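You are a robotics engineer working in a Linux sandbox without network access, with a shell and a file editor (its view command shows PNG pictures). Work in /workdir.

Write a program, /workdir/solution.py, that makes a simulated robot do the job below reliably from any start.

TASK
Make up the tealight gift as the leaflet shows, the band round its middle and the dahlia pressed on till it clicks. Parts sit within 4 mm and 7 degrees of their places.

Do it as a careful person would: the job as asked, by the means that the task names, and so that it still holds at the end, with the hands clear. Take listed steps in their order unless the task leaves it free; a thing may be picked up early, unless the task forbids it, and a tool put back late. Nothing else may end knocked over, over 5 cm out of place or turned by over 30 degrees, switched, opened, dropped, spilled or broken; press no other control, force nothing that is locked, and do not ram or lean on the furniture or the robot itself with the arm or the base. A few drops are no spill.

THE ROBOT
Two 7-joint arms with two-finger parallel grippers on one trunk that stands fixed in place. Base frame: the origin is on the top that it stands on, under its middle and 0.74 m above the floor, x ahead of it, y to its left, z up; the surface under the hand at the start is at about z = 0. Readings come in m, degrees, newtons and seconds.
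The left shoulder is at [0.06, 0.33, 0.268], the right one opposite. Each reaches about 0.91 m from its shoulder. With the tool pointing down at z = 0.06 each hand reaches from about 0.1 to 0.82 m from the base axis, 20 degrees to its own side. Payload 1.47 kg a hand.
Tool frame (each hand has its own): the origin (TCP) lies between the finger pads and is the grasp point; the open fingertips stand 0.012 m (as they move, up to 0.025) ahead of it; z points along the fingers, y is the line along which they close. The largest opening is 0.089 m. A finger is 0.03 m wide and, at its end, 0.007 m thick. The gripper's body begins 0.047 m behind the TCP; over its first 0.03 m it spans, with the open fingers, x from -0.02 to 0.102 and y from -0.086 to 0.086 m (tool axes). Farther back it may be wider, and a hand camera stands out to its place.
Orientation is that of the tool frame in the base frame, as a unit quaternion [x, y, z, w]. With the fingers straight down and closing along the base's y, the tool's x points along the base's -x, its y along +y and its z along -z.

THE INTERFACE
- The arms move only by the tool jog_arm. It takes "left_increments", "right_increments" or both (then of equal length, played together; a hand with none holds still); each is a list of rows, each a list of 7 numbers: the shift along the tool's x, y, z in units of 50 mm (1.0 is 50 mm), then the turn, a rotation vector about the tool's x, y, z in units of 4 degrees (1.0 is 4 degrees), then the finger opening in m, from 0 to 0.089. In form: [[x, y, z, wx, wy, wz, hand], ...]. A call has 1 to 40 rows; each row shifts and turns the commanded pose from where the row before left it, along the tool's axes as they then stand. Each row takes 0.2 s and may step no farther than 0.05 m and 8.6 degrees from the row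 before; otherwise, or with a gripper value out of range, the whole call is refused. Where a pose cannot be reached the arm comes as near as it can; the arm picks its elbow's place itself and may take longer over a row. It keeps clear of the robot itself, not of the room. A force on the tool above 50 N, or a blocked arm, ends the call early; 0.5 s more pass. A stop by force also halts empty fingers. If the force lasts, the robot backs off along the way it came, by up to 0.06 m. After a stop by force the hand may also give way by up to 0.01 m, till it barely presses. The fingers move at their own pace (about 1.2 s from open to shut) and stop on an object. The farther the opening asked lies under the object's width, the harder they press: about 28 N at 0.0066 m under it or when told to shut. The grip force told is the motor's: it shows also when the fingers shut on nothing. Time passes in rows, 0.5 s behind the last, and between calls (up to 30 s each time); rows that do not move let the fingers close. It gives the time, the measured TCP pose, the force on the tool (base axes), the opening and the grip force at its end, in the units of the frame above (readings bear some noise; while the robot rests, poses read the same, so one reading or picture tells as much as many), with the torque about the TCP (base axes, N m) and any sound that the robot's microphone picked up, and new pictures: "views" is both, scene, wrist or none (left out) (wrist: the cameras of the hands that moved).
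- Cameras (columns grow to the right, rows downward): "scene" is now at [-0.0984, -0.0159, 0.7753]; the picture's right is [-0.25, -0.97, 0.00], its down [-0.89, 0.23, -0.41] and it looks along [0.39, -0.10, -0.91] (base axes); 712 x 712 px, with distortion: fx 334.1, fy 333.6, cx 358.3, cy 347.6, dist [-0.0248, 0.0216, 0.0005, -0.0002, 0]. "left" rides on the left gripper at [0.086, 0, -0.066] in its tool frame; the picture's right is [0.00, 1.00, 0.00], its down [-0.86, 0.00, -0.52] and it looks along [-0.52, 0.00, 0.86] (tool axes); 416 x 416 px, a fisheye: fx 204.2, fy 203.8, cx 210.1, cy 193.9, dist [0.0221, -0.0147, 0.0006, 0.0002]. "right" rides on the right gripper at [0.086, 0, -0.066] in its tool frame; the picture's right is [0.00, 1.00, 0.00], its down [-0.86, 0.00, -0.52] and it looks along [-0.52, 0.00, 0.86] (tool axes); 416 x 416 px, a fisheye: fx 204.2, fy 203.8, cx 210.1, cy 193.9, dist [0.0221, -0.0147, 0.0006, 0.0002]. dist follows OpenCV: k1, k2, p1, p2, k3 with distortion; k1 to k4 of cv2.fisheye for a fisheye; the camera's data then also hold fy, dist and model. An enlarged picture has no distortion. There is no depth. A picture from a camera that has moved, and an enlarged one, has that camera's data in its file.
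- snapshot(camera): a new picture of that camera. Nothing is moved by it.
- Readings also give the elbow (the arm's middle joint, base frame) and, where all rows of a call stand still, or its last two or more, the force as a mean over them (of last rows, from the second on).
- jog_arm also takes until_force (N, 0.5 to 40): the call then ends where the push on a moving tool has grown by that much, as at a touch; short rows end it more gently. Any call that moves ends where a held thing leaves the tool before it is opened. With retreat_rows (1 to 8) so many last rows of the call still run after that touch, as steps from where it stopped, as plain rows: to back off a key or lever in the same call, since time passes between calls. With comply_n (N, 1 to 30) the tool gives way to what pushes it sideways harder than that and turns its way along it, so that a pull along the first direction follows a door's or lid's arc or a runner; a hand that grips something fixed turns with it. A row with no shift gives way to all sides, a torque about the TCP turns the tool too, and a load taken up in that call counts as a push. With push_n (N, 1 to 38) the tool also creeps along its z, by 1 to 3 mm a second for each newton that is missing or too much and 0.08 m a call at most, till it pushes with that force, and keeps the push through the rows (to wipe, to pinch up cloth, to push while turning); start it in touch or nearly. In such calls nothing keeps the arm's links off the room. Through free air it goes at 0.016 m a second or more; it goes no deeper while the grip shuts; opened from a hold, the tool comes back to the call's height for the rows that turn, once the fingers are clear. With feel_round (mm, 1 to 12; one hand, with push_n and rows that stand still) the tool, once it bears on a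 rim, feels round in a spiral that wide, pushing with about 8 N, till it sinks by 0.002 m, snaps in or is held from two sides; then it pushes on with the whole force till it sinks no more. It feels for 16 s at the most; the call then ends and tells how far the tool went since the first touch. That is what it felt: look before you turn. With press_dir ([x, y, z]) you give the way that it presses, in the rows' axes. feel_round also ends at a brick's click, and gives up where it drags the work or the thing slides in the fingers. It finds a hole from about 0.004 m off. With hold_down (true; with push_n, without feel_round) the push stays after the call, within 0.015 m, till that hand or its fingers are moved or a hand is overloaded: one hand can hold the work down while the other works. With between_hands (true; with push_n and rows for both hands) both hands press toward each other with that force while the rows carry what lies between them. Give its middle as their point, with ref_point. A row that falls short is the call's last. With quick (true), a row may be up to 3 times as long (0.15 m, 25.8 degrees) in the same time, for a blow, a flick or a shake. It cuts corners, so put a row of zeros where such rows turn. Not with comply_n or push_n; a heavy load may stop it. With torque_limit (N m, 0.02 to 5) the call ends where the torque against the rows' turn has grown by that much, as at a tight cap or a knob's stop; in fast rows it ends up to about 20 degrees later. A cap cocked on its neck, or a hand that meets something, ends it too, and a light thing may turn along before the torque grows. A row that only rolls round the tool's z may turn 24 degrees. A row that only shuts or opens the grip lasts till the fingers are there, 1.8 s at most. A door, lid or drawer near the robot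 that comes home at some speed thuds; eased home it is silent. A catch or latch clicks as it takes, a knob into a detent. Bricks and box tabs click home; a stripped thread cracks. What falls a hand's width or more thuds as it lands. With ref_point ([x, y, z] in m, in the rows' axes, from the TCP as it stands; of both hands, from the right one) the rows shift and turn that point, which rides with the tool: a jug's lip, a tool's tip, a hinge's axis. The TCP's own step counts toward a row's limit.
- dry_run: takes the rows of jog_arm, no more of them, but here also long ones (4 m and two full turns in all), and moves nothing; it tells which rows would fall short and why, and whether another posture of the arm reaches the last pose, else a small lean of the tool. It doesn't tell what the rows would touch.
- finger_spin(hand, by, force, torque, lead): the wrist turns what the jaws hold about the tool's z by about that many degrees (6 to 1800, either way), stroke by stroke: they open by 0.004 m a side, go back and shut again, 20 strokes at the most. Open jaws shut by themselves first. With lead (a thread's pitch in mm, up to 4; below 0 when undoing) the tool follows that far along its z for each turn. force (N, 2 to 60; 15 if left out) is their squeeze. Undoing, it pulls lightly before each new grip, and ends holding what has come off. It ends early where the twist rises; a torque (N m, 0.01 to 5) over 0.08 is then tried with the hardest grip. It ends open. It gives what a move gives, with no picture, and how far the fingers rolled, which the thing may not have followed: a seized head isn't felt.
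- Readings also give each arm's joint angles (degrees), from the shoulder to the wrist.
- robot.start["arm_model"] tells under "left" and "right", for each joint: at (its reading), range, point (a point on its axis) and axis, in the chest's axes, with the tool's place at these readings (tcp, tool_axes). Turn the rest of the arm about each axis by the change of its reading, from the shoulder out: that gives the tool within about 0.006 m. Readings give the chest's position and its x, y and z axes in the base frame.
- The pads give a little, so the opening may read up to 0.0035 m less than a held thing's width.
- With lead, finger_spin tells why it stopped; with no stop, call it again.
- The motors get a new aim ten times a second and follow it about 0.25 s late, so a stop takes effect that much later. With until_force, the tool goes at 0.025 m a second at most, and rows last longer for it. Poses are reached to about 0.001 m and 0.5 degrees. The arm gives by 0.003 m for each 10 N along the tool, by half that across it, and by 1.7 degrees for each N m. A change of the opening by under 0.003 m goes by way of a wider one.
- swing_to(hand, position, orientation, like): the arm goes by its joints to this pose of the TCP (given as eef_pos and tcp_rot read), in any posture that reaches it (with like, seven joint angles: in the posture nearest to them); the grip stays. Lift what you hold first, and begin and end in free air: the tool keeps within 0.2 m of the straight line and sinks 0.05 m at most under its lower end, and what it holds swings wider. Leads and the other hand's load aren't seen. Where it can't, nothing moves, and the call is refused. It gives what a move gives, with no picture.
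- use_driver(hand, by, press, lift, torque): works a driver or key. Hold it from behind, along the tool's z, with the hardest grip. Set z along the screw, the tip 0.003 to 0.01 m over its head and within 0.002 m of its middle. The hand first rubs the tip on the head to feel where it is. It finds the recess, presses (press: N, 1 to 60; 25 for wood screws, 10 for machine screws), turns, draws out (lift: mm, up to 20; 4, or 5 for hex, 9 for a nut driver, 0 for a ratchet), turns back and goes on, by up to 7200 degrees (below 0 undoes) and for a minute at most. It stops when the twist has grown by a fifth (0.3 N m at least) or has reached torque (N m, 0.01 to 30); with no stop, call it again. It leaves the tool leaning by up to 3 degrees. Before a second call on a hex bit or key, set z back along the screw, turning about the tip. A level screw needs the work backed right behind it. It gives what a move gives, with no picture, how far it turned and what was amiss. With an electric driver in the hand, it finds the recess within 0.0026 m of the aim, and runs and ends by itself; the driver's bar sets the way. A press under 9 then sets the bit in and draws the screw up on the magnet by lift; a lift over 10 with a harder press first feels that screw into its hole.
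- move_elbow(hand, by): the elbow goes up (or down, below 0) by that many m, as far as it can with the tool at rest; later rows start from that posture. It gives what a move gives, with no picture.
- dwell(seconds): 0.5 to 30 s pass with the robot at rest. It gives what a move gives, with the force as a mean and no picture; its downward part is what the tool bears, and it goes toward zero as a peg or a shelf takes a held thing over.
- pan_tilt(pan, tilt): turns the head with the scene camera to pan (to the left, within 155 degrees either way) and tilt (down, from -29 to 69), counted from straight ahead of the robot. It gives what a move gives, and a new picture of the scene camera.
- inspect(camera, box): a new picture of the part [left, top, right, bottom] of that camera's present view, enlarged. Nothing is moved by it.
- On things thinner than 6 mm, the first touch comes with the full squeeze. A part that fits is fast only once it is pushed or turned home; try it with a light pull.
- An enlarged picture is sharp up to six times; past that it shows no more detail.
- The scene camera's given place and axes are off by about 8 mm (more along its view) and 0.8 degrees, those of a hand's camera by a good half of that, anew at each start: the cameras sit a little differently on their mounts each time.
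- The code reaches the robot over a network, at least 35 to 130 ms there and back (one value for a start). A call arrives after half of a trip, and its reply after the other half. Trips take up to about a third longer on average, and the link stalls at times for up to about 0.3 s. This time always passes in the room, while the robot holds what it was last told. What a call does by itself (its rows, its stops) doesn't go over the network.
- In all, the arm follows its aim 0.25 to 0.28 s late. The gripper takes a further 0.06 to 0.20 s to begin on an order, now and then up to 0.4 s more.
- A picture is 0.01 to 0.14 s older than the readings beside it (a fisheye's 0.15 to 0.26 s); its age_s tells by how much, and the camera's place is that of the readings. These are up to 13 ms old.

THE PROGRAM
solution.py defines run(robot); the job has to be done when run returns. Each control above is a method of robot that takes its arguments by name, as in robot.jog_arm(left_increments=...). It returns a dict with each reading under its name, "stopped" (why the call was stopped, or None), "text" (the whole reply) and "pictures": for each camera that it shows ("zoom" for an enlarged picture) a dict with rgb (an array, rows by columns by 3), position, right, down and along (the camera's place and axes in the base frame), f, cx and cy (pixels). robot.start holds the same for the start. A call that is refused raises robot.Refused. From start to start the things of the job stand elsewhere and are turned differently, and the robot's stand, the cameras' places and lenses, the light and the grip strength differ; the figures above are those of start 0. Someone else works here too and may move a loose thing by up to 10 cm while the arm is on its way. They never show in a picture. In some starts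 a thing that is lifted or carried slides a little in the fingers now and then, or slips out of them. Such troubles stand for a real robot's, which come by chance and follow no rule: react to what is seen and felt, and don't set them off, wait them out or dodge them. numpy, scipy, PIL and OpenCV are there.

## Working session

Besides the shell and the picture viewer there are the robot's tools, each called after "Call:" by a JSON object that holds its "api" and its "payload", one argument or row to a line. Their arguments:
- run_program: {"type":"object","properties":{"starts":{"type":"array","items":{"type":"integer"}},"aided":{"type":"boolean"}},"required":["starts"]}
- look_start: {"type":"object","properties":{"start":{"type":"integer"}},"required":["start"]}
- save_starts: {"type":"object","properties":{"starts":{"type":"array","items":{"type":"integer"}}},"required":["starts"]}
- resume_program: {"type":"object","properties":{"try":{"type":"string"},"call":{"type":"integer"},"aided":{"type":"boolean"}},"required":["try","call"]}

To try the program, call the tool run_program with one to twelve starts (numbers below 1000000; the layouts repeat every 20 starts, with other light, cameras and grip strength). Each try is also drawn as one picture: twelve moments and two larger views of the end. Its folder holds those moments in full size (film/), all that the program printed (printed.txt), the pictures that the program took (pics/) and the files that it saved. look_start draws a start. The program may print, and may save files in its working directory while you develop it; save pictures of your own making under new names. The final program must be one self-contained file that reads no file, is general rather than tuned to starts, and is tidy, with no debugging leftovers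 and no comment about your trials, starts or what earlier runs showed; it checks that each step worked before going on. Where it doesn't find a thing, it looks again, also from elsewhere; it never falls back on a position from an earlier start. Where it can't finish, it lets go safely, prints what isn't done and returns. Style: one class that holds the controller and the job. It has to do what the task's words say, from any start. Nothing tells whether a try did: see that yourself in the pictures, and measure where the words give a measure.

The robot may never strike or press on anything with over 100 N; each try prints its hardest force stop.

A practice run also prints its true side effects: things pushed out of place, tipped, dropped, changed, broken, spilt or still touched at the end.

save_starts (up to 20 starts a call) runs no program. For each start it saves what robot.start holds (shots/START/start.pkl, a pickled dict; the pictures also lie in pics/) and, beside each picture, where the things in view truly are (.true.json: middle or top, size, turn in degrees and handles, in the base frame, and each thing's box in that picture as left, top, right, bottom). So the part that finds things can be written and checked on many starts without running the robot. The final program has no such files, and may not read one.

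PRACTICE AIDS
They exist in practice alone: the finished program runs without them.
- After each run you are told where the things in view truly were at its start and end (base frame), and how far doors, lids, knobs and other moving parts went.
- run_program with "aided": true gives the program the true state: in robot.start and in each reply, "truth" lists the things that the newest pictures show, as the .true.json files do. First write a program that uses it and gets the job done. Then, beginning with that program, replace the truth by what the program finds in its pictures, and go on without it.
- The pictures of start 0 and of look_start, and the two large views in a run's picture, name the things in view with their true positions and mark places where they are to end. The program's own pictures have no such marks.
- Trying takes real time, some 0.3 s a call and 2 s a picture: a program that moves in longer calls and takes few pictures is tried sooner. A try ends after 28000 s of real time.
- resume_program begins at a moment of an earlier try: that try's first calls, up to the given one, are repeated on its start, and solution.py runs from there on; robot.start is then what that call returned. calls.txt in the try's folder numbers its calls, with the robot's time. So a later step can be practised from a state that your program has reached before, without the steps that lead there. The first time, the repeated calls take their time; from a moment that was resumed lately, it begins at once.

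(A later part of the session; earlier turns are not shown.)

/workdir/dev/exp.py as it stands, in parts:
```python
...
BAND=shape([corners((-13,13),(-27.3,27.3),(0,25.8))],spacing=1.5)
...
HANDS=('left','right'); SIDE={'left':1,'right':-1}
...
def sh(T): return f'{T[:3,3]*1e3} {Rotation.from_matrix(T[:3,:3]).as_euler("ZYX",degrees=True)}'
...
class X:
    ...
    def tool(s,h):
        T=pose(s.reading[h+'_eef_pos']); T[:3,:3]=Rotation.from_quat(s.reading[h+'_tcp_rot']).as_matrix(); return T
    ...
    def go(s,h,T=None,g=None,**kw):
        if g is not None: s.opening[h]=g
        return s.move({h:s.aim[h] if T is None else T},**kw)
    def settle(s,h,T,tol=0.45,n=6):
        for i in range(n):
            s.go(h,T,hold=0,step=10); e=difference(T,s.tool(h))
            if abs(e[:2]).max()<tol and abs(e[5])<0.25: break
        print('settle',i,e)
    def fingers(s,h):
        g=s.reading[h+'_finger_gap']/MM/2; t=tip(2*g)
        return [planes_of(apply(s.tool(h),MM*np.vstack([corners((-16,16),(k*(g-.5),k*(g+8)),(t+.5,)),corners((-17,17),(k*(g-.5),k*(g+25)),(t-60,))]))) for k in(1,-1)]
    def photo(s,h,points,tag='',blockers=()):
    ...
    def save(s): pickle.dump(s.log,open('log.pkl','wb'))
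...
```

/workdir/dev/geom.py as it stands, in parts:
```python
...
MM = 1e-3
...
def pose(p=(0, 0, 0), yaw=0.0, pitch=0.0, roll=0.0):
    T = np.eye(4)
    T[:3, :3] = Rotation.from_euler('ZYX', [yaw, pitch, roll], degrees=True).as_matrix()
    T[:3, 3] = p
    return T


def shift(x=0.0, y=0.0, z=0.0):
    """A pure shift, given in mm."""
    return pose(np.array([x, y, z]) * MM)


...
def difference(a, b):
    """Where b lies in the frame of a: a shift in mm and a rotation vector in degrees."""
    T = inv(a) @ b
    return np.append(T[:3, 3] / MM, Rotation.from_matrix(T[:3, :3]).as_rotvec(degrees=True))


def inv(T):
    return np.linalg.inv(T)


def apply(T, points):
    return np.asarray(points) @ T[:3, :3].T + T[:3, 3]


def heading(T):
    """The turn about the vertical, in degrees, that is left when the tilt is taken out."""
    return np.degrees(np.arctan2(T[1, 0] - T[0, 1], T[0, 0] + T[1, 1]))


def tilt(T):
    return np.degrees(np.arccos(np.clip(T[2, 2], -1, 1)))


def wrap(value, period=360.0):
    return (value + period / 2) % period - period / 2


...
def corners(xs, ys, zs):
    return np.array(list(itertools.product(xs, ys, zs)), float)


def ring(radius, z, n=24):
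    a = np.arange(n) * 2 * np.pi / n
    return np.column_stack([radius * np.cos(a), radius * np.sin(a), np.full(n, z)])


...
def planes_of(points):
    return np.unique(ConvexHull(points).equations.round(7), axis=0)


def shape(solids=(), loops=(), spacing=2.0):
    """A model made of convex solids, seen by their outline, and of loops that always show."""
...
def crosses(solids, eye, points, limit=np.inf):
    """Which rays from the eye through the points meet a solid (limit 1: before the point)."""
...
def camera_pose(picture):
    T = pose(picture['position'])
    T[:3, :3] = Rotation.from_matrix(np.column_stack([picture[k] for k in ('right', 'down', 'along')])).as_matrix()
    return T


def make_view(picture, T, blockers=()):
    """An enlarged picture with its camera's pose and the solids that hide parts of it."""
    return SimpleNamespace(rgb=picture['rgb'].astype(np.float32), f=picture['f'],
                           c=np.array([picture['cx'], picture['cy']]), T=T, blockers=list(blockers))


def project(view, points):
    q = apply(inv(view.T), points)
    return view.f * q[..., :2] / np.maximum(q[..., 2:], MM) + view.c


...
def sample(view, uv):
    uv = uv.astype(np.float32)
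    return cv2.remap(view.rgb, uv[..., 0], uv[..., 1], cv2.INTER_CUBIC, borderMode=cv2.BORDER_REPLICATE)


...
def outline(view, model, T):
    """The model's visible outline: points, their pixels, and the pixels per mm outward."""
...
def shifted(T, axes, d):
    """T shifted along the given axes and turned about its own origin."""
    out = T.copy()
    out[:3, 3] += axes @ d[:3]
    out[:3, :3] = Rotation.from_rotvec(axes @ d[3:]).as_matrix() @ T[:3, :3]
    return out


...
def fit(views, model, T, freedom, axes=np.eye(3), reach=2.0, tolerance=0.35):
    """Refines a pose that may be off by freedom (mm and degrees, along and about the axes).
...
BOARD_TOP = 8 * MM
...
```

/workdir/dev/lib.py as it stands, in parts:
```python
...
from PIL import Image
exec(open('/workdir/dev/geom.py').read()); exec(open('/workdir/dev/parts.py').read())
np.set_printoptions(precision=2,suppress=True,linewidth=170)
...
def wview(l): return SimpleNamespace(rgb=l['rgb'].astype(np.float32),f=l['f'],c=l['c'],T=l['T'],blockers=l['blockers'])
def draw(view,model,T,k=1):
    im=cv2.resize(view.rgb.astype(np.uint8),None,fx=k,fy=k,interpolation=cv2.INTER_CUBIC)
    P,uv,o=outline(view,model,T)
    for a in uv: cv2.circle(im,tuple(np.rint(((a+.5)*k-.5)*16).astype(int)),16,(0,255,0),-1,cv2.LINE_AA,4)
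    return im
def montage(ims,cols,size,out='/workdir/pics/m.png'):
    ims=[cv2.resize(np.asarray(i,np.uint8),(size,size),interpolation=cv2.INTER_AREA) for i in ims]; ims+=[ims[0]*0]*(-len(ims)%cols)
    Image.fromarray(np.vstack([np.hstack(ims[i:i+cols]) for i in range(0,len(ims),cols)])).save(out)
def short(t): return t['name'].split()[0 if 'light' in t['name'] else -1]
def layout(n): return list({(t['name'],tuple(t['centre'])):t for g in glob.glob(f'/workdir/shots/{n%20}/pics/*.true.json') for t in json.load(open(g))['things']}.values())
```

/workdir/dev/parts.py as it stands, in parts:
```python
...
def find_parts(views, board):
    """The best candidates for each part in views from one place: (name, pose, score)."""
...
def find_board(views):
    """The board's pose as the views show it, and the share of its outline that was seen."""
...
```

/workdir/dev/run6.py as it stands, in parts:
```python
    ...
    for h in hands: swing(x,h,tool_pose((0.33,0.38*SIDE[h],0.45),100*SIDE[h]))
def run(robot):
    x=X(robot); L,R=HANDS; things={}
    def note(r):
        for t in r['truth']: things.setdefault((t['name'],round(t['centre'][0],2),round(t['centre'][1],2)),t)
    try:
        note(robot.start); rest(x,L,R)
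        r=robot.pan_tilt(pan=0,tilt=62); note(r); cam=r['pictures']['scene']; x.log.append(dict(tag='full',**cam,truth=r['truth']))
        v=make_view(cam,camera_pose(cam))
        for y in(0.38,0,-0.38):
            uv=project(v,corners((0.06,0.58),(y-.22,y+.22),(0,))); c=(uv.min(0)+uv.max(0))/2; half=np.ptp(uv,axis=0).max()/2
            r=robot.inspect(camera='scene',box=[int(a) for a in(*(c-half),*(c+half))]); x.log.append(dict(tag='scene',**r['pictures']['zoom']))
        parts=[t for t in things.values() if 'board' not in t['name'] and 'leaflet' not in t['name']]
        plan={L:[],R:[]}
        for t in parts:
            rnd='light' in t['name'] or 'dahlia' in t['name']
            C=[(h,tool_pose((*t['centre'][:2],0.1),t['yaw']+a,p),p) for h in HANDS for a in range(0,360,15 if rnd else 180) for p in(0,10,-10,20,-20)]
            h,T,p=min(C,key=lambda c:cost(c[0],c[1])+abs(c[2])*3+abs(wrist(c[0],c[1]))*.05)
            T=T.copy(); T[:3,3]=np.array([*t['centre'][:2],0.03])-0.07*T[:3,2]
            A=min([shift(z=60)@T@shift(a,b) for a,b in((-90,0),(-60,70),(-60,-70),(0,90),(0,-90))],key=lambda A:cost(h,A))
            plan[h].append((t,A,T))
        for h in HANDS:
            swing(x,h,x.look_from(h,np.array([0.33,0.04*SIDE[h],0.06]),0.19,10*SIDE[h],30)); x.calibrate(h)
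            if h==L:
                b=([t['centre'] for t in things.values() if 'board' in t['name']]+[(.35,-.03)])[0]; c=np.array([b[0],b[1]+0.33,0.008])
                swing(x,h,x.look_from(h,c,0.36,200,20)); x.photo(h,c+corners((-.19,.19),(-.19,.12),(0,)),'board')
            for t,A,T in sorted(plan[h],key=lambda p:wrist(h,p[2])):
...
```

Call:
{"api": "resume_program", "payload": {
  "try": "017_start14",
  "call": 179,
  "aided": true
}}

```text
start 14: the program ran to its end; ended at 301 s after 35 calls; force stops 0; side effects: slim flower is still touched; picture: runs/018_start14/film.png
truly, at the start (base frame, m): slim card tray middle [0.307, -0.173, 0.018], turned -114.0 degrees; peach tealight middle [0.345, 0.051, 0.017], turned -85.0 degrees; ivory tealight middle [0.368, 0.263, 0.017], turned 33.0 degrees; ivory tealight middle [0.233, -0.027, 0.017], turned 172.0 degrees; peach tealight middle [0.318, 0.199, 0.017], turned -157.0 degrees; slim flowered lid middle [0.438, -0.123, 0.016], turned -94.0 degrees; ribbon band middle [0.438, -0.347, 0.023], turned 94.0 degrees; paper dahlia middle [0.311, -0.352, 0.016], turned 120.0 degrees; leaflet middle [0.624, -0.114, 0.133], turned -88.0 degrees; black project board middle [0.346, -0.078, 0.004], turned -90.0 degrees
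truly, at the end (base frame, m): slim flowered lid middle [0.33, 0.001, 0.023], turned -90.0 degrees; ribbon band middle [0.33, 0.004, 0.023], turned 90.0 degrees; paper dahlia middle [0.33, -0.05, 0.066], turned 165.0 degrees; black project board middle [0.346, -0.078, 0.004], turned -90.0 degrees; leaflet middle [0.624, -0.114, 0.133], turned -88.0 degrees
[67.29 -0.46  2.58] [-0.37 -0.2  -3.19] [0.1, -0.4, -0.5] [-0.2, 0.7, -0.1] None
[('slim card tray', [0.331, 0.263, 0.02], -90.0, 1, [0.008, 0.032]), ('slim flowered lid', [0.331, 0.263, 0.025], -90.0, 1, [0.016, 0.035]), ('ribbon band', [0.331, 0.331, 0.025], 90.0, 1, [0.01, 0.04]), ('paper dahlia', [0.311, -0.352, 0.016], 120.0, 0, [0.008, 0.024])]
[55.79  0.24  0.68] [ 1.3   0.1  -2.53] [0.3, 0.8, 1.6] [-0.7, -0.9, -1.5] None
[39.43 -0.42  1.91] [ 0.26 -0.3  -2.61] [1.1, 0.8, -1.5] [-0.9, -1.4, -0.1] None
[25.28 -1.59  0.51] [-0.1  -1.1  -1.92] [-0.7, 1.4, 0.6] [0.6, -0.2, -1.0] None
[9.78 0.01 1.41] [-0.07  0.7  -2.74] [-1.0, 0.3, -1.5] [-0.6, -0.4, -0.1] None
[0.48 1.11 1.81] [ 0.03  1.1  -2.26] [0.1, 0.8, -0.1] [0.1, -1.4, -0.5] None
[('slim flowered lid', [0.329, 0.263, 0.024], -90.0, 0, [0.016, 0.033]), ('ribbon band', [0.329, 0.265, 0.024], 90.0, 0, [0.009, 0.039]), ('paper dahlia', [0.311, -0.352, 0.016], 120.0, 0, [0.008, 0.024])]
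[ 2.23 -0.53  0.71] [-0.3   0.8  -1.88] [-0.4, -0.1, -1.7] [0.1, 0.6, 0.7] None
[('slim flowered lid', [0.33, 0.0, 0.024], -90.0, 0, [0.015, 0.032]), ('ribbon band', [0.33, 0.004, 0.024], 90.0, 0, [0.009, 0.039]), ('paper dahlia', [0.311, -0.352, 0.016], 120.0, 0, [0.008, 0.024])]
[ 2.13 -0.43  0.01] [-0.5   0.8  -0.92] [-0.8, 0.2, 1.0] [0.3, 0.2, 0.3] None
[('slim flowered lid', [0.33, 0.001, 0.023], -90.0, 0, [0.014, 0.031]), ('ribbon band', [0.33, 0.004, 0.023], 90.0, 0, [0.008, 0.038]), ('paper dahlia', [0.311, -0.352, 0.016], 120.0, 0, [0.008, 0.024])]
dahlia [ 310.72 -352.17    8.  ] [45. -0. -0.] 0.7535272
settle 2 [ 0.03 -0.29  0.16 -0.04  0.11 -0.03]
settle 0 [ 0.39  0.21 -0.14 -0.    0.   -0.03]
27 r 294.2 [ 310.3 -352.3   34.5] e [ 0.27  0.14  0.   -0.    0.   -0.02] F [-1.3, 0.4, 0.3] g 0.0394 26.4 j [ -8 -17   3 173   2  24 129]
held [ 0.58  0.41  0.   -0.    0.    0.  ] 0.6260192
30 r 298.4 [ 330.4 -151.2   43.8] e [ 0.23 -0.2   0.7   0.08 -0.08 -0.13] F [-0.1, -0.7, 1.0] g 0.0394 26.5 j [ 15  -5  19 159   4  26 121]
31 r 300.5 [330.2 -51.3  85.5] e [ 0.33  0.   -1.    0.08 -0.08  0.03] F [0.1, -1.2, -0.4] g 0.0394 25.9 j [ 20  -1  26 145   1  36 135]
MARK 31
[('slim flowered lid', [0.33, 0.001, 0.023], -90.0, 0, [0.014, 0.031]), ('ribbon band', [0.33, 0.004, 0.023], 90.0, 0, [0.008, 0.038]), ('paper dahlia', [0.33, -0.05, 0.066], 165.0, 0, [0.058, 0.074])]
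```

```bash
cd /workdir; tail -2 runs/018_start14/calls.txt; python3 - <<'E'
exec(open('dev/lib.py').read())
L=pickle.load(open('runs/017_start14/log.pkl','rb'))[-2:]+pickle.load(open('runs/018_start14/log.pkl','rb'))
print([l['tag'] for l in L]); montage([l['rgb'] for l in L],3,420)
E
```

```text
213 300.6 s inspect
214 300.6 s snapshot
['entry', 'entry', 'mid', 'dahlia', 'held', 'stud']
```

View /workdir/pics/m.png

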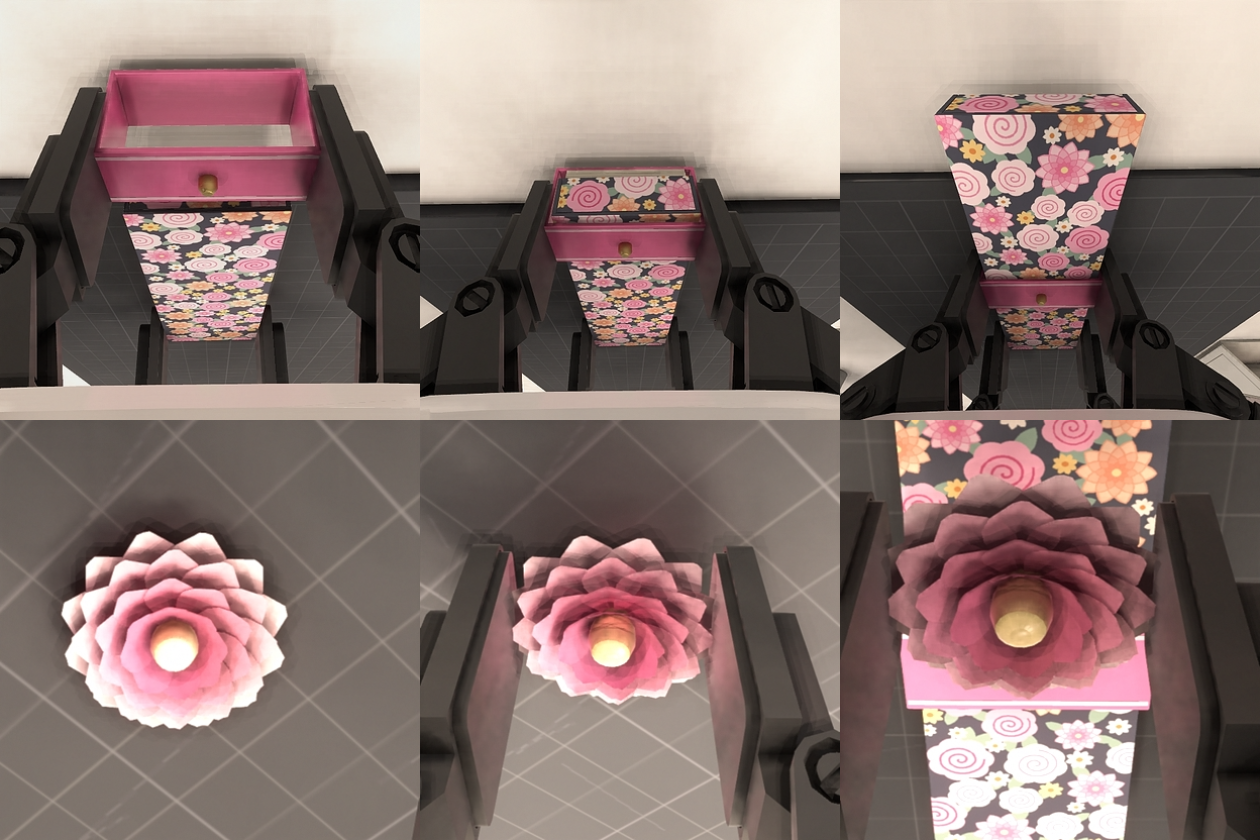

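```bash
cd /workdir; python3 - <<'E'
s=open('dev/run6.py').read()
head=s[:s.index('def run(robot)')]
open('dev/run9.py','w').write(head+'''
def run(robot):
    x=X(robot); L,R=HANDS; x.fix=pickle.load(open('/workdir/runs/008_start14/fix.pkl','rb')); x.opening={L:75,R:0}
    ind,box=pickle.load(open('/workdir/runs/018_start14/st.pkl','rb'))
    def truth(c=R):
        r=robot.snapshot(camera=c); x.n+=1; print([(t['name'],t['centre'],t['yaw'],t['tilt'],t['foot_top_z']) for t in r['truth'] if 'tray' in t['name'] or 'lid' in t['name'] or 'band' in t['name'] or 'dahlia' in t['name']])
    try:
        band=box@shift(3.7)
        for a,z in((10,90),(0,70),(10,60)):
            x.go(R,band@shift(a,0,z)@inv(ind),hold=2)
            v=x.photo(R,x.box(band,20,27,30),'stud',[planes_of(apply(x.tool(R)@ind,np.vstack([ring(23,0),ring(23,16)])*MM))]); B,q=fit([v],BAND,band,[4,4,0,0,0,3]); print(sh(B),q)
        band=B
        x.settle(R,band@shift(0,0,34)@inv(ind),0.3); print('MARK',x.n)
        for z in (30,28,26,25,24,23,22,21):
            x.go(R,band@shift(0,0,z)@inv(ind),step=1,v=True); print(difference(band,x.tool(R)@ind)[:3])
        truth(); x.photo(R,x.box(band,20,27,40),'pressed')
    finally: x.save()
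''')
E
cat dev/geom.py dev/exp.py dev/run9.py > solution.py
```

```text
(no output)
```

Call:
{"api": "resume_program", "payload": {
  "try": "018_start14",
  "call": 214,
  "aided": true
}}

```text
start 14: the program ran to its end; ended at 321 s after 22 calls; force stops 0; side effects: slim band is still touched; slim flower is still touched; picture: runs/019_start14/film.png
truly, at the start (base frame, m): slim card tray middle [0.307, -0.173, 0.018], turned -114.0 degrees; peach tealight middle [0.345, 0.051, 0.017], turned -85.0 degrees; ivory tealight middle [0.368, 0.263, 0.017], turned 33.0 degrees; ivory tealight middle [0.233, -0.027, 0.017], turned 172.0 degrees; peach tealight middle [0.318, 0.199, 0.017], turned -157.0 degrees; slim flowered lid middle [0.438, -0.123, 0.016], turned -94.0 degrees; ribbon band middle [0.438, -0.347, 0.023], turned 94.0 degrees; paper dahlia middle [0.311, -0.352, 0.016], turned 120.0 degrees; leaflet middle [0.624, -0.114, 0.133], turned -88.0 degrees; black project board middle [0.346, -0.078, 0.004], turned -90.0 degrees
truly, at the end (base frame, m): slim card tray middle [0.33, 0.001, 0.02], turned -90.0 degrees; slim flowered lid middle [0.329, 0.001, 0.023], turned -90.0 degrees; ribbon band middle [0.33, 0.004, 0.023], turned 90.0 degrees; paper dahlia middle [0.33, 0.004, 0.042], turned 165.0 degrees; black project board middle [0.346, -0.078, 0.004], turned -90.0 degrees; leaflet middle [0.624, -0.114, 0.133], turned -88.0 degrees
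[329.9    3.51   8.  ] [89.8 -0.   0. ] 0.589915
[329.84   4.03   8.  ] [89.81  0.   -0.  ] 0.5752991
[329.75   3.65   8.  ] [89.83 -0.    0.  ] 0.57187206
settle 5 [ 0.88 -0.25  0.7   0.16 -0.   -0.14]
MARK 12
13 r 311.0 [330.4   2.4  65.6] e [ 0.28 -0.45 -1.1  -0.08 -0.08  0.18] F [0.8, 0.2, -0.1] g 0.0397 26.6 j [ 24   9  27 137  -7  35 146]
[-0.24 -0.41 31.1 ]
14 r 312.4 [329.5   2.   62.9] e [ 0.68  0.45 -0.4  -0.08 -0.08  0.18] F [1.3, 0.5, 0.6] g 0.0397 26.9 j [ 24  10  27 137  -8  34 147]
[-0.64  0.48 28.4 ]
15 r 313.8 [329.7   2.2  61.3] e [ 0.48  0.25 -0.8  -0.08 -0.08  0.02] F [0.9, 0.5, 0.0] g 0.0397 27.2 j [ 24  10  27 137  -8  34 147] heard: snap
[-0.44  0.29 26.8 ]
16 r 314.9 [329.7   2.4  61.3] e [ 0.28  0.25 -1.8  -0.08  0.08  0.26] F [-1.8, -1.1, 3.7] g 0.0397 26.5 j [ 24  10  27 137  -8  34 147]
[-0.32  0.28 26.8 ]
17 r 316.1 [329.7   2.5  61.3] e [ 0.18  0.25 -2.8  -0.08  0.08  0.26] F [-3.4, -3.7, 8.2] g 0.0397 27.1 j [ 24  10  27 137  -8  34 147]
[-0.22  0.28 26.8 ]
18 r 317.2 [329.7   2.4  61.2] e [ 0.28  0.25 -3.7  -0.08  0.08  0.18] F [-4.4, -4.1, 13.5] g 0.0397 26.9 j [ 24  10  27 137  -8  34 147]
[-0.32  0.29 26.7 ]
19 r 318.6 [329.8   2.4  61.2] e [ 0.28  0.15 -4.7  -0.08  0.08  0.18] F [-6.2, -5.9, 17.2] g 0.0397 26.5 j [ 24  10  27 137  -8  34 147]
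[-0.32  0.19 26.7 ]
20 r 320.6 [329.9   3.8  58.3] e [-1.12  0.06 -2.8   0.    0.16 -0.47] F [-7.5, -7.8, 24.6] g 0.0397 26.8 j [ 24  11  27 137  -9  34 147]
[ 1.04  0.06 23.8 ]
[('slim card tray', [0.33, 0.001, 0.02], -90.0, 0, [0.009, 0.03]), ('slim flowered lid', [0.329, 0.001, 0.023], -90.0, 0, [0.014, 0.032]), ('ribbon band', [0.33, 0.004, 0.023], 90.0, 0, [0.008, 0.038]), ('paper dahlia', [0.33, 0.004, 0.042], 165.0, 0, [0.034, 0.05])]
```

```bash
cd /workdir; cat > /tmp/prof.py <<'E'
exec(open('dev/lib.py').read())
import cProfile,pstats
f='runs/016_start28'
L=pickle.load(open(f+'/log.pkl','rb'))
V=[make_view(l,camera_pose(l)) for l in L if l['tag']=='scene']
print(V[0].rgb.shape, cv2.getNumThreads())
def go():
    S,q=find_board(V); find_parts(V,S)
cProfile.run('go()','/tmp/p'); pstats.Stats('/tmp/p').sort_stats('tottime').print_stats(8)
E
python3 /tmp/prof.py | tail -18; python3 - <<'E'
exec(open('/workdir/dev/lib.py').read())
for n in range(20):
    print(n,[(short(t),t['tilt'],t['centre'],t['yaw']) for t in layout(n) if t['tilt']>1 and 'leaf' not in t['name']])
E
```

```text
Mon Dec 21 18:41:48 2026    /tmp/p

         42623 function calls (42615 primitive calls) in 29.391 seconds

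   Ordered by: internal time
   List reduced from 231 to 8 due to restriction <8>

   ncalls  tottime  percall  cumtime  percall filename:lineno(function)
      273   10.879    0.040   10.879    0.040 {filter2D}
       11    9.956    0.905   26.970    2.452 <string>:77(best_match)
       79    5.962    0.075    5.962    0.075 {built-in method numpy.array}
      983    0.612    0.001    0.612    0.001 <string>:45(apply)
        1    0.433    0.433    0.717    0.717 <string>:210(fit)
      303    0.422    0.001    0.987    0.003 <string>:128(project)
      105    0.155    0.001    0.155    0.001 {remap}


0 []
1 []
2 [('tray', 7, [0.193, -0.016, 0.018], -59.0)]
3 []
4 [('ivory', 26, [0.196, -0.008, 0.015], 38.0), ('dahlia', 30, [0.19, -0.201, 0.011], 122.0)]
5 []
6 []
7 []
8 [('ivory', 28, [0.198, 0.051, 0.016], 94.0), ('peach', 23, [0.195, 0.268, 0.015], -156.0)]
9 [('lid', 7, [0.191, -0.139, 0.016], -117.0)]
10 [('ivory', 20, [0.142, 0.161, 0.014], -171.0)]
11 [('lid', 8, [0.117, 0.02, 0.014], 101.0)]
12 []
13 [('lid', 17, [0.197, -0.142, 0.016], 92.0)]
14 []
15 []
16 []
17 [('band', 90, [0.168, 0.089, 0.013], 165.0)]
18 []
19 []
```

```bash
cd /workdir; cat > dev/parts.py <<'E'
# ---------------------------------------------------------------- the things of the job (mm, origin under the middle)

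def block(x, y, top, bottom=0.0):
    return corners((-x, x), (-y, y), (bottom, top))


def drum(radius, top, bottom=0.0, n=12):
    return np.vstack([ring(radius, bottom, n), ring(radius, top, n)])


def kind(outline, body, width, grip, period=180, offsets=(0,)):
    """A sort of part: what shows of it, what it fills, and its width, grip height and symmetry for the fingers."""
    return SimpleNamespace(outline=outline, body=body, width=width, grip=grip, period=period, offsets=offsets)


PETALS = ring(1, 7.0) * [[21.8, 21.8, 1], [19.8, 19.8, 1]][0]
TRAY_WALLS = [block(82, 23, 11.5)] + [np.vstack([corners((80.3 * s, 82 * s), (-23, 23), (0, 18)),
                                                 corners((80.3 * s, 81.2 * s), (-21.5, 21.5), (20,))]) for s in (1, -1)]
BAND_WALLS = shape([block(13, 27.3, 1.2), block(13, 27.3, 25.8, 24.8)]
                   + [corners((-13, 13), (26 * s, 27.3 * s), (0, 25.8)) for s in (1, -1)])
STUD = drum(2.5, 30, 25.8)
BOARD = shape([block(160, 390, 0, -8)], spacing=6)
ALONG = (0, 25, -25, 50, -50)
TEALIGHT = kind(shape(loops=[ring(19, 17)]), shape([drum(19, 17)], spacing=4), 38, 4, period=15)
KINDS = dict(
    tray=kind(shape(TRAY_WALLS), shape(TRAY_WALLS, spacing=4), 46, 3, offsets=ALONG),
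    peach=TEALIGHT,
    ivory=TEALIGHT,
    lid=kind(shape([block(84, 25, 17)]), shape([block(84, 25, 17)], spacing=4), 50, 4, offsets=ALONG),
    box=kind(shape([block(84, 25, 21.5, 4.5)]), shape([block(84, 25, 21.5)], spacing=4), 50, 9.5, offsets=ALONG),
    band=kind(shape([block(13, 27.3, 25.8)], spacing=1.5), shape([block(13, 27.3, 25.8), STUD], spacing=4), 54.6, 8),
    dahlia=kind(shape(loops=[PETALS, ring(4.3, 15, 12)]),
                shape([np.vstack([drum(21, 8), ring(4.3, 16, 12)])], spacing=4), 40, 2.5, period=30))


# ---------------------------------------------------------------- finding things on a map of the table

CELL = 2 * MM
MAP = np.stack(np.meshgrid(np.arange(0.03, 0.62, CELL), np.arange(-0.64, 0.64, CELL), [BOARD_TOP], indexing='ij'),
               -1)[:, :, 0]


def ramp(value, low, high):
    return np.clip((value - low) / (high - low), 0, 1).astype(np.float32)


def near(T, x, y):
    """The cells of the map within x and y mm of a pose, in its own axes."""
    dx, dy = MAP[:, :1, 0] - T[0, 3], MAP[:1, :, 1] - T[1, 3]
    return (abs(dx * T[0, 0] + dy * T[1, 0]) < x * MM) & (abs(dx * T[0, 1] + dy * T[1, 1]) < y * MM)


def table_map(views, board=None):
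    """The views laid on the board's plane; where the board is known, in units of its own colour."""
    colour, best = np.ones(MAP.shape, np.float32), np.ones(MAP.shape[:2])
    for view in views:
        uv = project(view, MAP)
        off_centre = abs(2 * uv / view.rgb.shape[1::-1] - 1).max(2)
        seen = sample(SimpleNamespace(rgb=cv2.GaussianBlur(view.rgb, (0, 0), 1)), uv)
        if board is not None:
            on_board = near(board, 150, 380) & (off_centre < 1)
            if not on_board.any():
                continue
            grey = seen[on_board].mean(1)
            seen /= np.median(seen[on_board][grey <= 1.3 * np.percentile(grey, 35)], axis=0) + 1e-3
        colour[off_centre < best] = seen[off_centre < best]
        best = np.minimum(best, off_centre)
    return colour


def tints(colour):
    """Brightness, and how far each colour leans toward orange and toward pink."""
    light = colour.mean(-1) + 1e-3
    red, green, blue = np.moveaxis(colour, -1, 0)
    return light, (red - blue) / light, ((red + blue) / 2 - green) / light


def colour_evidence(colour):
    """For each cell of the map, how much it looks like each part (0 to 1)."""
    light, warm, rosy = tints(colour)
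    pale = ramp(warm, 0.45, 0.35) * ramp(light, 1.3, 1.8)
    peach = ramp(warm, 0.45, 0.6) * ramp(light, 1.6, 2.2) * ramp(rosy, 0.25, 0.15)
    flowers = ramp(cv2.blur(abs(rosy - cv2.blur(rosy, (5, 5))), (3, 3)), 0.015, 0.035)
    pink = ramp(rosy, 0.12, 0.25)
    return dict(peach=peach, ivory=ramp(warm - 2 * rosy, 0.18, 0.28) * pale * ramp(light, 2.2, 2.8),
                tray=np.maximum(ramp(warm - 2 * rosy, 0.11, 0.17) * pale, peach), lid=flowers, box=flowers,
                band=pink, dahlia=pink, knob=ramp(rosy, 0.15, 0.05) * ramp(light, 1.8, 2.6))


def match_score(evidence, points, eye, place, yaw):
    """How well the silhouette of the points, as seen at the given place, stands out at each cell."""
    world = apply(pose(place, yaw), points)
    shadow = (eye + (world - eye) * (BOARD_TOP - eye[2]) / (world[:, 2:] - eye[2]) - place)[:, 1::-1] / CELL
    half = np.ceil(abs(shadow).max(0)).astype(int) + 5
    inside = np.zeros(2 * half[::-1] + 1, np.uint8)
    cv2.fillConvexPoly(inside, cv2.convexHull(np.rint((shadow + half) * 8).astype(np.int32)), 1, shift=3)
    around = cv2.dilate(inside, cv2.getStructuringElement(cv2.MORPH_ELLIPSE, (9, 9))) - inside
    return cv2.filter2D(evidence, -1, inside / inside.sum() - around / around.sum(), borderType=cv2.BORDER_CONSTANT)


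def best_match(evidence, points, eye, yaws=(0,), bonus=0.0):
    """The pose on the board's plane at which the points' silhouette fits best, and its score."""
    bonus = np.broadcast_to(bonus, evidence.shape)
    place, window = np.array([0.33, 0, BOARD_TOP]), np.s_[:, :]
    for _ in range(2):
        found = []
        for yaw in yaws:
            score = match_score(evidence[window], points, eye, place, yaw) + bonus[window]
            found.append((score.max(), yaw, np.unravel_index(score.argmax(), score.shape)))
        score, yaw, cell = max(found)
        place = MAP[window][cell]
        half = int(np.linalg.norm(points, axis=1).max() / CELL) + 25
        window = tuple(slice(max(k - half, 0), k + half) for k in cell)
        yaws = yaw + np.arange(-8, 9, 2) if len(yaws) > 1 else yaws
    return pose(place, yaw), score


def find_part(name, evidence, eye, taken):
    """The likeliest pose of a part on the map, outside the cells taken by other things, and its score."""
    round_part = KINDS[name].period < 180
    bonus = -1.0 * taken
    if name == 'dahlia':
        knob = match_score(evidence['knob'], ring(4, 15) * MM, eye, np.array([0.33, 0, BOARD_TOP]), 0)
        bonus += 0.5 * cv2.dilate(knob, np.ones((5, 5))) - 0.2
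    return best_match(evidence[name], KINDS[name].outline.points, eye, (0,) if round_part else range(0, 180, 12), bonus)


def find_board(views):
    """The board's pose as the views show it, and the share of its outline that was seen."""
    grey = table_map(views).mean(2)
    dark = ramp(grey / np.percentile(grey, 80), 0.55, 0.4) * (grey > 1)
    guess, _ = best_match(dark, BOARD.points, views[0].T[:3, 3], (-6, 0, 6))
    return fit(views, BOARD, guess, [10, 10, 40, 2, 2, 2], reach=16, tolerance=1)


# ---------------------------------------------------------------- measuring a part in close views

def resting_poses(part_kind, T, board):
    """How a part may lie at its place (on the board, on the table, on the board's edge), and how far it may tilt."""
    flat = pose((*T[:2, 3], BOARD_TOP), heading(T))
    local = apply(inv(board), flat[:3, 3])[:2] / MM
    axis = np.argmax(abs(local) - [160, 390])
    beyond = abs(local[axis]) - [160, 390][axis]
    outward = board[:3, axis] * np.sign(local[axis])
    reach = (part_kind.body.points @ flat[:3, :3].T @ outward).max() / MM
    poses = [(flat, 0)] if beyond < 12 else []
    if beyond > reach - 12:
        poses.append((shift(z=-8) @ flat, 0))
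    if -12 < beyond < reach + 8:
        slope = np.arcsin(8 / (np.clip(beyond, 0, reach) + reach))
        lean = [0, 0, reach * MM * np.sin(slope) - BOARD_TOP, *slope * np.cross([0, 0, 1], outward)]
        poses.append((shifted(flat, np.eye(3), np.array(lean)), 8))
    return poses


def measure(views, part_kind, guesses, doubt):
    """The best fit of a part from guesses (pose, possible tilt) that may be off by doubt mm, and its quality."""
    found = []
    for T, slant in guesses:
        spin = 0 if part_kind is TEALIGHT else min(8, doubt)
        for yaw in (0, 10, 20) if part_kind.period == 30 and doubt > 5 else (0,):
            U, quality = fit(views, part_kind.outline, T @ pose(yaw=yaw), [doubt, doubt, 0, 0, 0, spin], reach=3)
            if slant:
                U, quality = fit(views, part_kind.outline, U, [5, 5, 6, slant, slant, spin / 2], reach=3)
            found.append((U, quality - 0.05 * bool(slant)))
    return max(found, key=lambda f: f[1])


def band_roll(views, T):
    """By how many degrees about its width the band lies rolled from upright."""
    grid = corners(*[np.arange(-k, k + 1, 2) for k in (18, 28, 18)])[::7] * MM
    scores = {}
    for roll in (0, 90, -90, 180):
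        U = T @ shift(z=12.9) @ pose(pitch=roll) @ shift(z=-12.9)
        scores[roll] = 0.0
        for view in views:
            eye = apply(inv(U), view.T[:3, 3])
            rays = apply(inv(U) @ T @ shift(z=12.9), grid)
            _, _, rosy = tints(sample(view, project(view, apply(U, rays))[None])[0])
            wall = crosses(BAND_WALLS.solids, eye, rays)
            scores[roll] += np.mean(np.where(wall, 1, -1) * (ramp(rosy, 0.0, 0.1) - 0.5))
            stud = np.vstack([ring(1.3, 29, 8), ring(1.3, 28, 8)]) * MM
            _, warm, rosy = tints(sample(view, project(view, apply(U, stud))[None])[0])
            shown = ~crosses(BAND_WALLS.solids, eye, stud, 1.0)
            scores[roll] += 0.2 * np.mean(shown * (ramp(warm - 2 * rosy, 0.1, 0.4) - 0.5))
    return scores
E
python3 - <<'E'
s=open('/workdir/dev/parts.py').read()
s=s.replace("PETALS = ring(1, 7.0) * [[21.8, 21.8, 1], [19.8, 19.8, 1]][0]","PETALS = ring(1, 7.0) * np.tile([[21.8, 21.8, 1], [19.8, 19.8, 1]], (12, 1))")
open('/workdir/dev/parts.py','w').write(s)
E
cat > dev/t_sur.py <<'E'
exec(open('dev/lib.py').read())
for f in sorted(glob.glob('runs/014*')+glob.glob('runs/016*')):
    L=pickle.load(open(f+'/log.pkl','rb')); TR=layout(int(f.split('start')[1])); t0=time.time()
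    B=[t for t in TR if 'board' in t['name']][0]; B=pose((*B['centre'][:2],.008),B['yaw']+90)
    V=[make_view(l,camera_pose(l)) for l in L if l['tag']=='scene']
    S,q=find_board(V); print(f,'scene',difference(B,S),round(q,2),end=' ')
    for v in V: v.T=B@inv(S)@v.T
    E=colour_evidence(table_map(V,B)); taken=near(B@shift(x=480),300,270); F=[]
    for name in('lid','tray','dahlia','band','peach','peach','peach','ivory','ivory','ivory'):
        T,s=find_part(name,E,V[0].T[:3,3],taken); F.append((name,T,s))
        if s>.45: taken|=near(T,*abs(KINDS[name].body.points).max(0)[:2]/MM+5)
    print(' t',round(time.time()-t0,1))
    for name,T,s in F:
        t=min([t for t in TR if short(t)==name],key=lambda t:np.hypot(*(T[:2,3]-t['centre'][:2])))
        print(f"  {name[:3]} {s:.2f}/{np.hypot(*(T[:2,3]-t['centre'][:2]))*1e3:.0f}"+(f"/{wrap(heading(T)-t['yaw'],180):.0f}" if name in('lid','tray','band') else ''),end='')
    print()
E
cat > dev/t_loc.py <<'E'
exec(open('dev/lib.py').read())
rng=np.random.default_rng(0); ims=[]
for f in sorted(glob.glob('runs/014*')+glob.glob('runs/016*')):
    L=pickle.load(open(f+'/log.pkl','rb')); TR=layout(int(f.split('start')[1]))
    B=[t for t in TR if 'board' in t['name']][0]; B=pose((*B['centre'][:2],.008),B['yaw']+90)
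    P={}
    for l in L:
        if l['tag']=='part': P.setdefault(id(l['thing']),[]).append(l)
    print(f[-2:],end=' ')
    for ls in P.values():
        t=ls[0]['thing']; name=short(t); K=KINDS[name]; V=[wview(l) for l in ls]
        T0=pose((*t['centre'][:2],.008),t['yaw']); G=T0@pose((*rng.uniform(-.008,.008,2),0),rng.uniform(-4,4)+(name=='dahlia')*rng.uniform(0,30))
        t0=time.time(); T1,q1=measure(V[:1],K,resting_poses(K,G,B),15); 
        T2,q2=measure(V,K,[(T1,0 if tilt(T1)<1 else 8)],3)
        c=apply(T2,[0,0,t['size'][2]/2]); e=np.hypot(*(c[:2]-t['centre'][:2]))*1e3
        print(f"{name[:3]} {q1:.2f}/{q2:.2f}/{e:.0f}"+(f"/t{tilt(T1):.0f},{tilt(T2):.0f},{t['tilt']}" if t['tilt'] or tilt(T2)>1 else '')+(f"/y{wrap(heading(T2)-t['yaw'],30):.0f}" if name=='dahlia' else ''),end='  ')
        if name=='band': R=band_roll(V[:1],T1),band_roll(V,T2)
        if q2<.6 or t['tilt']: ims+=[draw(v,K.outline,T2) for v in V]
    print('\n    ',[np.round(list(r.values()),2) for r in R],round(time.time()-t0,1))
montage(ims[:24],6,260)
E
python3 dev/t_sur.py; python3 dev/t_loc.py
```

```text
runs/014_start24 scene [ 2.01 -0.03  5.19 -0.14 -1.18 -0.42] 0.84  t 4.4
  lid 0.58/1/2  tra 0.81/3/1  dah 0.68/2  ban 0.92/1/-1  pea 0.80/1  pea 0.80/2  pea 0.02/22  ivo 0.84/0  ivo 0.84/2  ivo 0.02/24
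runs/014_start31 scene [-12.21  11.01 -10.13  -0.49  -0.06  -0.03] 0.84  t 3.5
  lid 0.60/1/1  tra 0.83/2/1  dah 0.64/2  ban 0.88/4/3  pea 0.80/1  pea 0.79/2  pea 0.03/24  ivo 0.82/2  ivo 0.80/2  ivo 0.02/23
runs/014_start37 scene [ 9.23  8.53 10.21  0.56 -1.5   0.08] 0.89  t 3.4
  lid 0.58/2/-1  tra 0.78/4/-1  dah 0.65/4  ban 0.59/4/1  pea 0.82/1  pea 0.80/2  pea 0.02/22  ivo 0.84/1  ivo 0.82/1  ivo 0.01/192
runs/016_start20 scene [ 0.09  1.72  0.06 -0.16 -0.77  0.16] 0.86  t 3.0
  lid 0.55/3/-1  tra 0.85/3/0  dah 0.65/3  ban 0.92/2/-2  pea 0.84/0  pea 0.79/0  pea 0.05/24  ivo 0.85/3  ivo 0.79/1  ivo 0.02/24
runs/016_start22 scene [ 13.56  -2.26 -17.12  -0.2   -0.63   0.64] 0.86  t 3.1
  lid 0.52/2/-2  tra 0.80/3/1  dah 0.72/3  ban 0.93/3/-1  pea 0.80/2  pea 0.80/3  pea 0.02/23  ivo 0.79/1  ivo 0.81/1  ivo 0.03/256
runs/016_start28 scene [-7.56  4.42  4.3  -0.25 -0.51  0.15] 0.89  t 2.7
  lid 0.58/1/-1  tra 0.73/2/3  dah 0.65/2  ban 0.96/2/0  pea 0.83/0  pea 0.83/1  pea 0.02/23  ivo 0.83/2  ivo 0.30/2  ivo 0.30/2
runs/016_start29 scene [-2.81 16.39  0.23  0.27 -0.42  0.33] 0.86  t 2.6
  lid 0.59/3/-1  tra 0.86/12/1  dah 0.65/6  ban 0.90/3/-2  pea 0.78/1  pea 0.81/2  pea 0.03/23  ivo 0.80/1  ivo 0.78/1  ivo 0.01/23
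runs/016_start30 scene [-5.56 -4.43 -4.3  -0.01 -0.67  0.26] 0.77  t 2.9
  lid 0.56/1/0  tra 0.73/1/1  dah 0.64/4  ban 0.93/2/1  pea 0.79/1  pea 0.78/1  pea 0.02/25  ivo 0.82/1  ivo 0.82/1  ivo 0.02/24
runs/016_start33 scene [11.93  1.38 -6.01  0.02 -1.07  0.84] 0.82  t 2.8
  lid 0.59/4/0  tra 0.76/5/1  dah 0.65/4  ban 0.90/2/-1  pea 0.81/1  pea 0.79/3  pea 0.02/23  ivo 0.80/2  ivo 0.79/1  ivo 0.01/25
24 ban 0.94/0.94/1  tra 0.84/0.78/3  dah 0.41/0.39/1/t14,14,30/y5  ivo 0.73/0.81/0  pea 1.00/1.00/0  ivo 0.80/0.69/1/t24,26,26  pea 1.00/0.81/0  lid 0.83/0.78/8  
     [array([ 0.41, -0.08, -0.16,  0.31]), array([ 0.91,  0.15, -0.03,  0.71])] 0.1
31 ban 0.76/0.66/3  ivo 0.93/0.89/1  dah 0.57/0.43/0/y-1  lid 0.68/0.65/0/t9,8,8  ivo 1.00/0.99/1  tra 0.53/0.56/1  pea 1.00/0.83/1  pea 1.00/0.72/0  
     [array([ 0.12, -0.32, -0.32,  0.22]), array([ 0.4 , -0.11, -0.21,  0.57])] 0.1
37 tra 0.93/0.91/0  ivo 0.72/0.50/2/t21,17,0  pea 1.00/0.79/1  dah 0.52/0.44/0/y-2  lid 0.94/0.90/0  pea 1.00/1.00/0  ivo 1.00/0.99/0  ban 0.99/0.95/2/t0,0,90  
     [array([ 0.23,  0.08, -0.12,  0.33]), array([0.55, 0.35, 0.04, 0.75])] 0.2
20 ivo 1.00/0.86/0  ivo 0.78/0.74/0  lid 0.96/0.86/0  pea 1.00/1.00/0  pea 0.91/0.93/0  dah 0.33/0.35/1/y0  ban 1.00/0.78/1  
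     [array([ 0.33, -0.16, -0.21,  0.25]), array([ 0.73,  0.1 , -0.05,  0.62])] 0.2
22 ivo 1.00/0.96/1  dah 0.48/0.38/0/y3  tra 0.65/0.75/1/t9,8,7  ban 1.00/0.81/0  pea 1.00/1.00/1  ivo 1.00/0.97/0  pea 1.00/0.97/0  lid 0.71/0.69/19  
     [array([ 0.28, -0.35, -0.35,  0.21]), array([ 0.71, -0.08, -0.18,  0.59])] 0.2
28 lid 0.87/0.84/0  tra 0.48/0.52/8  dah 0.46/0.41/0/y2  ban 1.00/0.93/0  ivo 0.65/0.70/0  pea 0.94/0.62/0  ivo 0.70/0.71/1/t31,32,28  pea 0.92/0.89/0/t21,22,23  
     [array([-0.17, -0.2 , -0.2 , -0.18]), array([ 0.28, -0.07,  0.02,  0.2 ])] 0.2
29 ban 1.00/0.97/0  tra 0.88/0.89/0  ivo 1.00/1.00/1  pea 1.00/0.72/1  dah 0.46/0.35/1/y2  pea 1.00/0.99/1  ivo 1.00/0.68/0  lid 0.58/0.68/0/t6,7,7  
     [array([0.47, 0.04, 0.14, 0.37]), array([0.97, 0.18, 0.38, 0.77])] 0.4
30 ban 0.99/0.99/0  ivo 0.98/0.77/0  pea 1.00/0.72/0  dah 0.54/0.45/0/y-0  tra 0.62/0.69/1  pea 1.00/0.63/1  ivo 0.75/0.69/1/t20,23,20  
     [array([ 0.4 , -0.28, -0.28,  0.3 ]), array([ 0.88, -0.16, -0.05,  0.72])] 0.2
33 pea 1.00/0.97/0  ivo 1.00/0.96/1  lid 0.65/0.51/1/t0,0,17  ivo 1.00/1.00/1  pea 1.00/1.00/1  dah 0.48/0.46/0/y-3  tra 0.72/0.63/1  ban 1.00/1.00/1  
     [array([ 0.15, -0.35, -0.33,  0.07]), array([ 0.58, -0.15, -0.23,  0.41])] 0.2
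```

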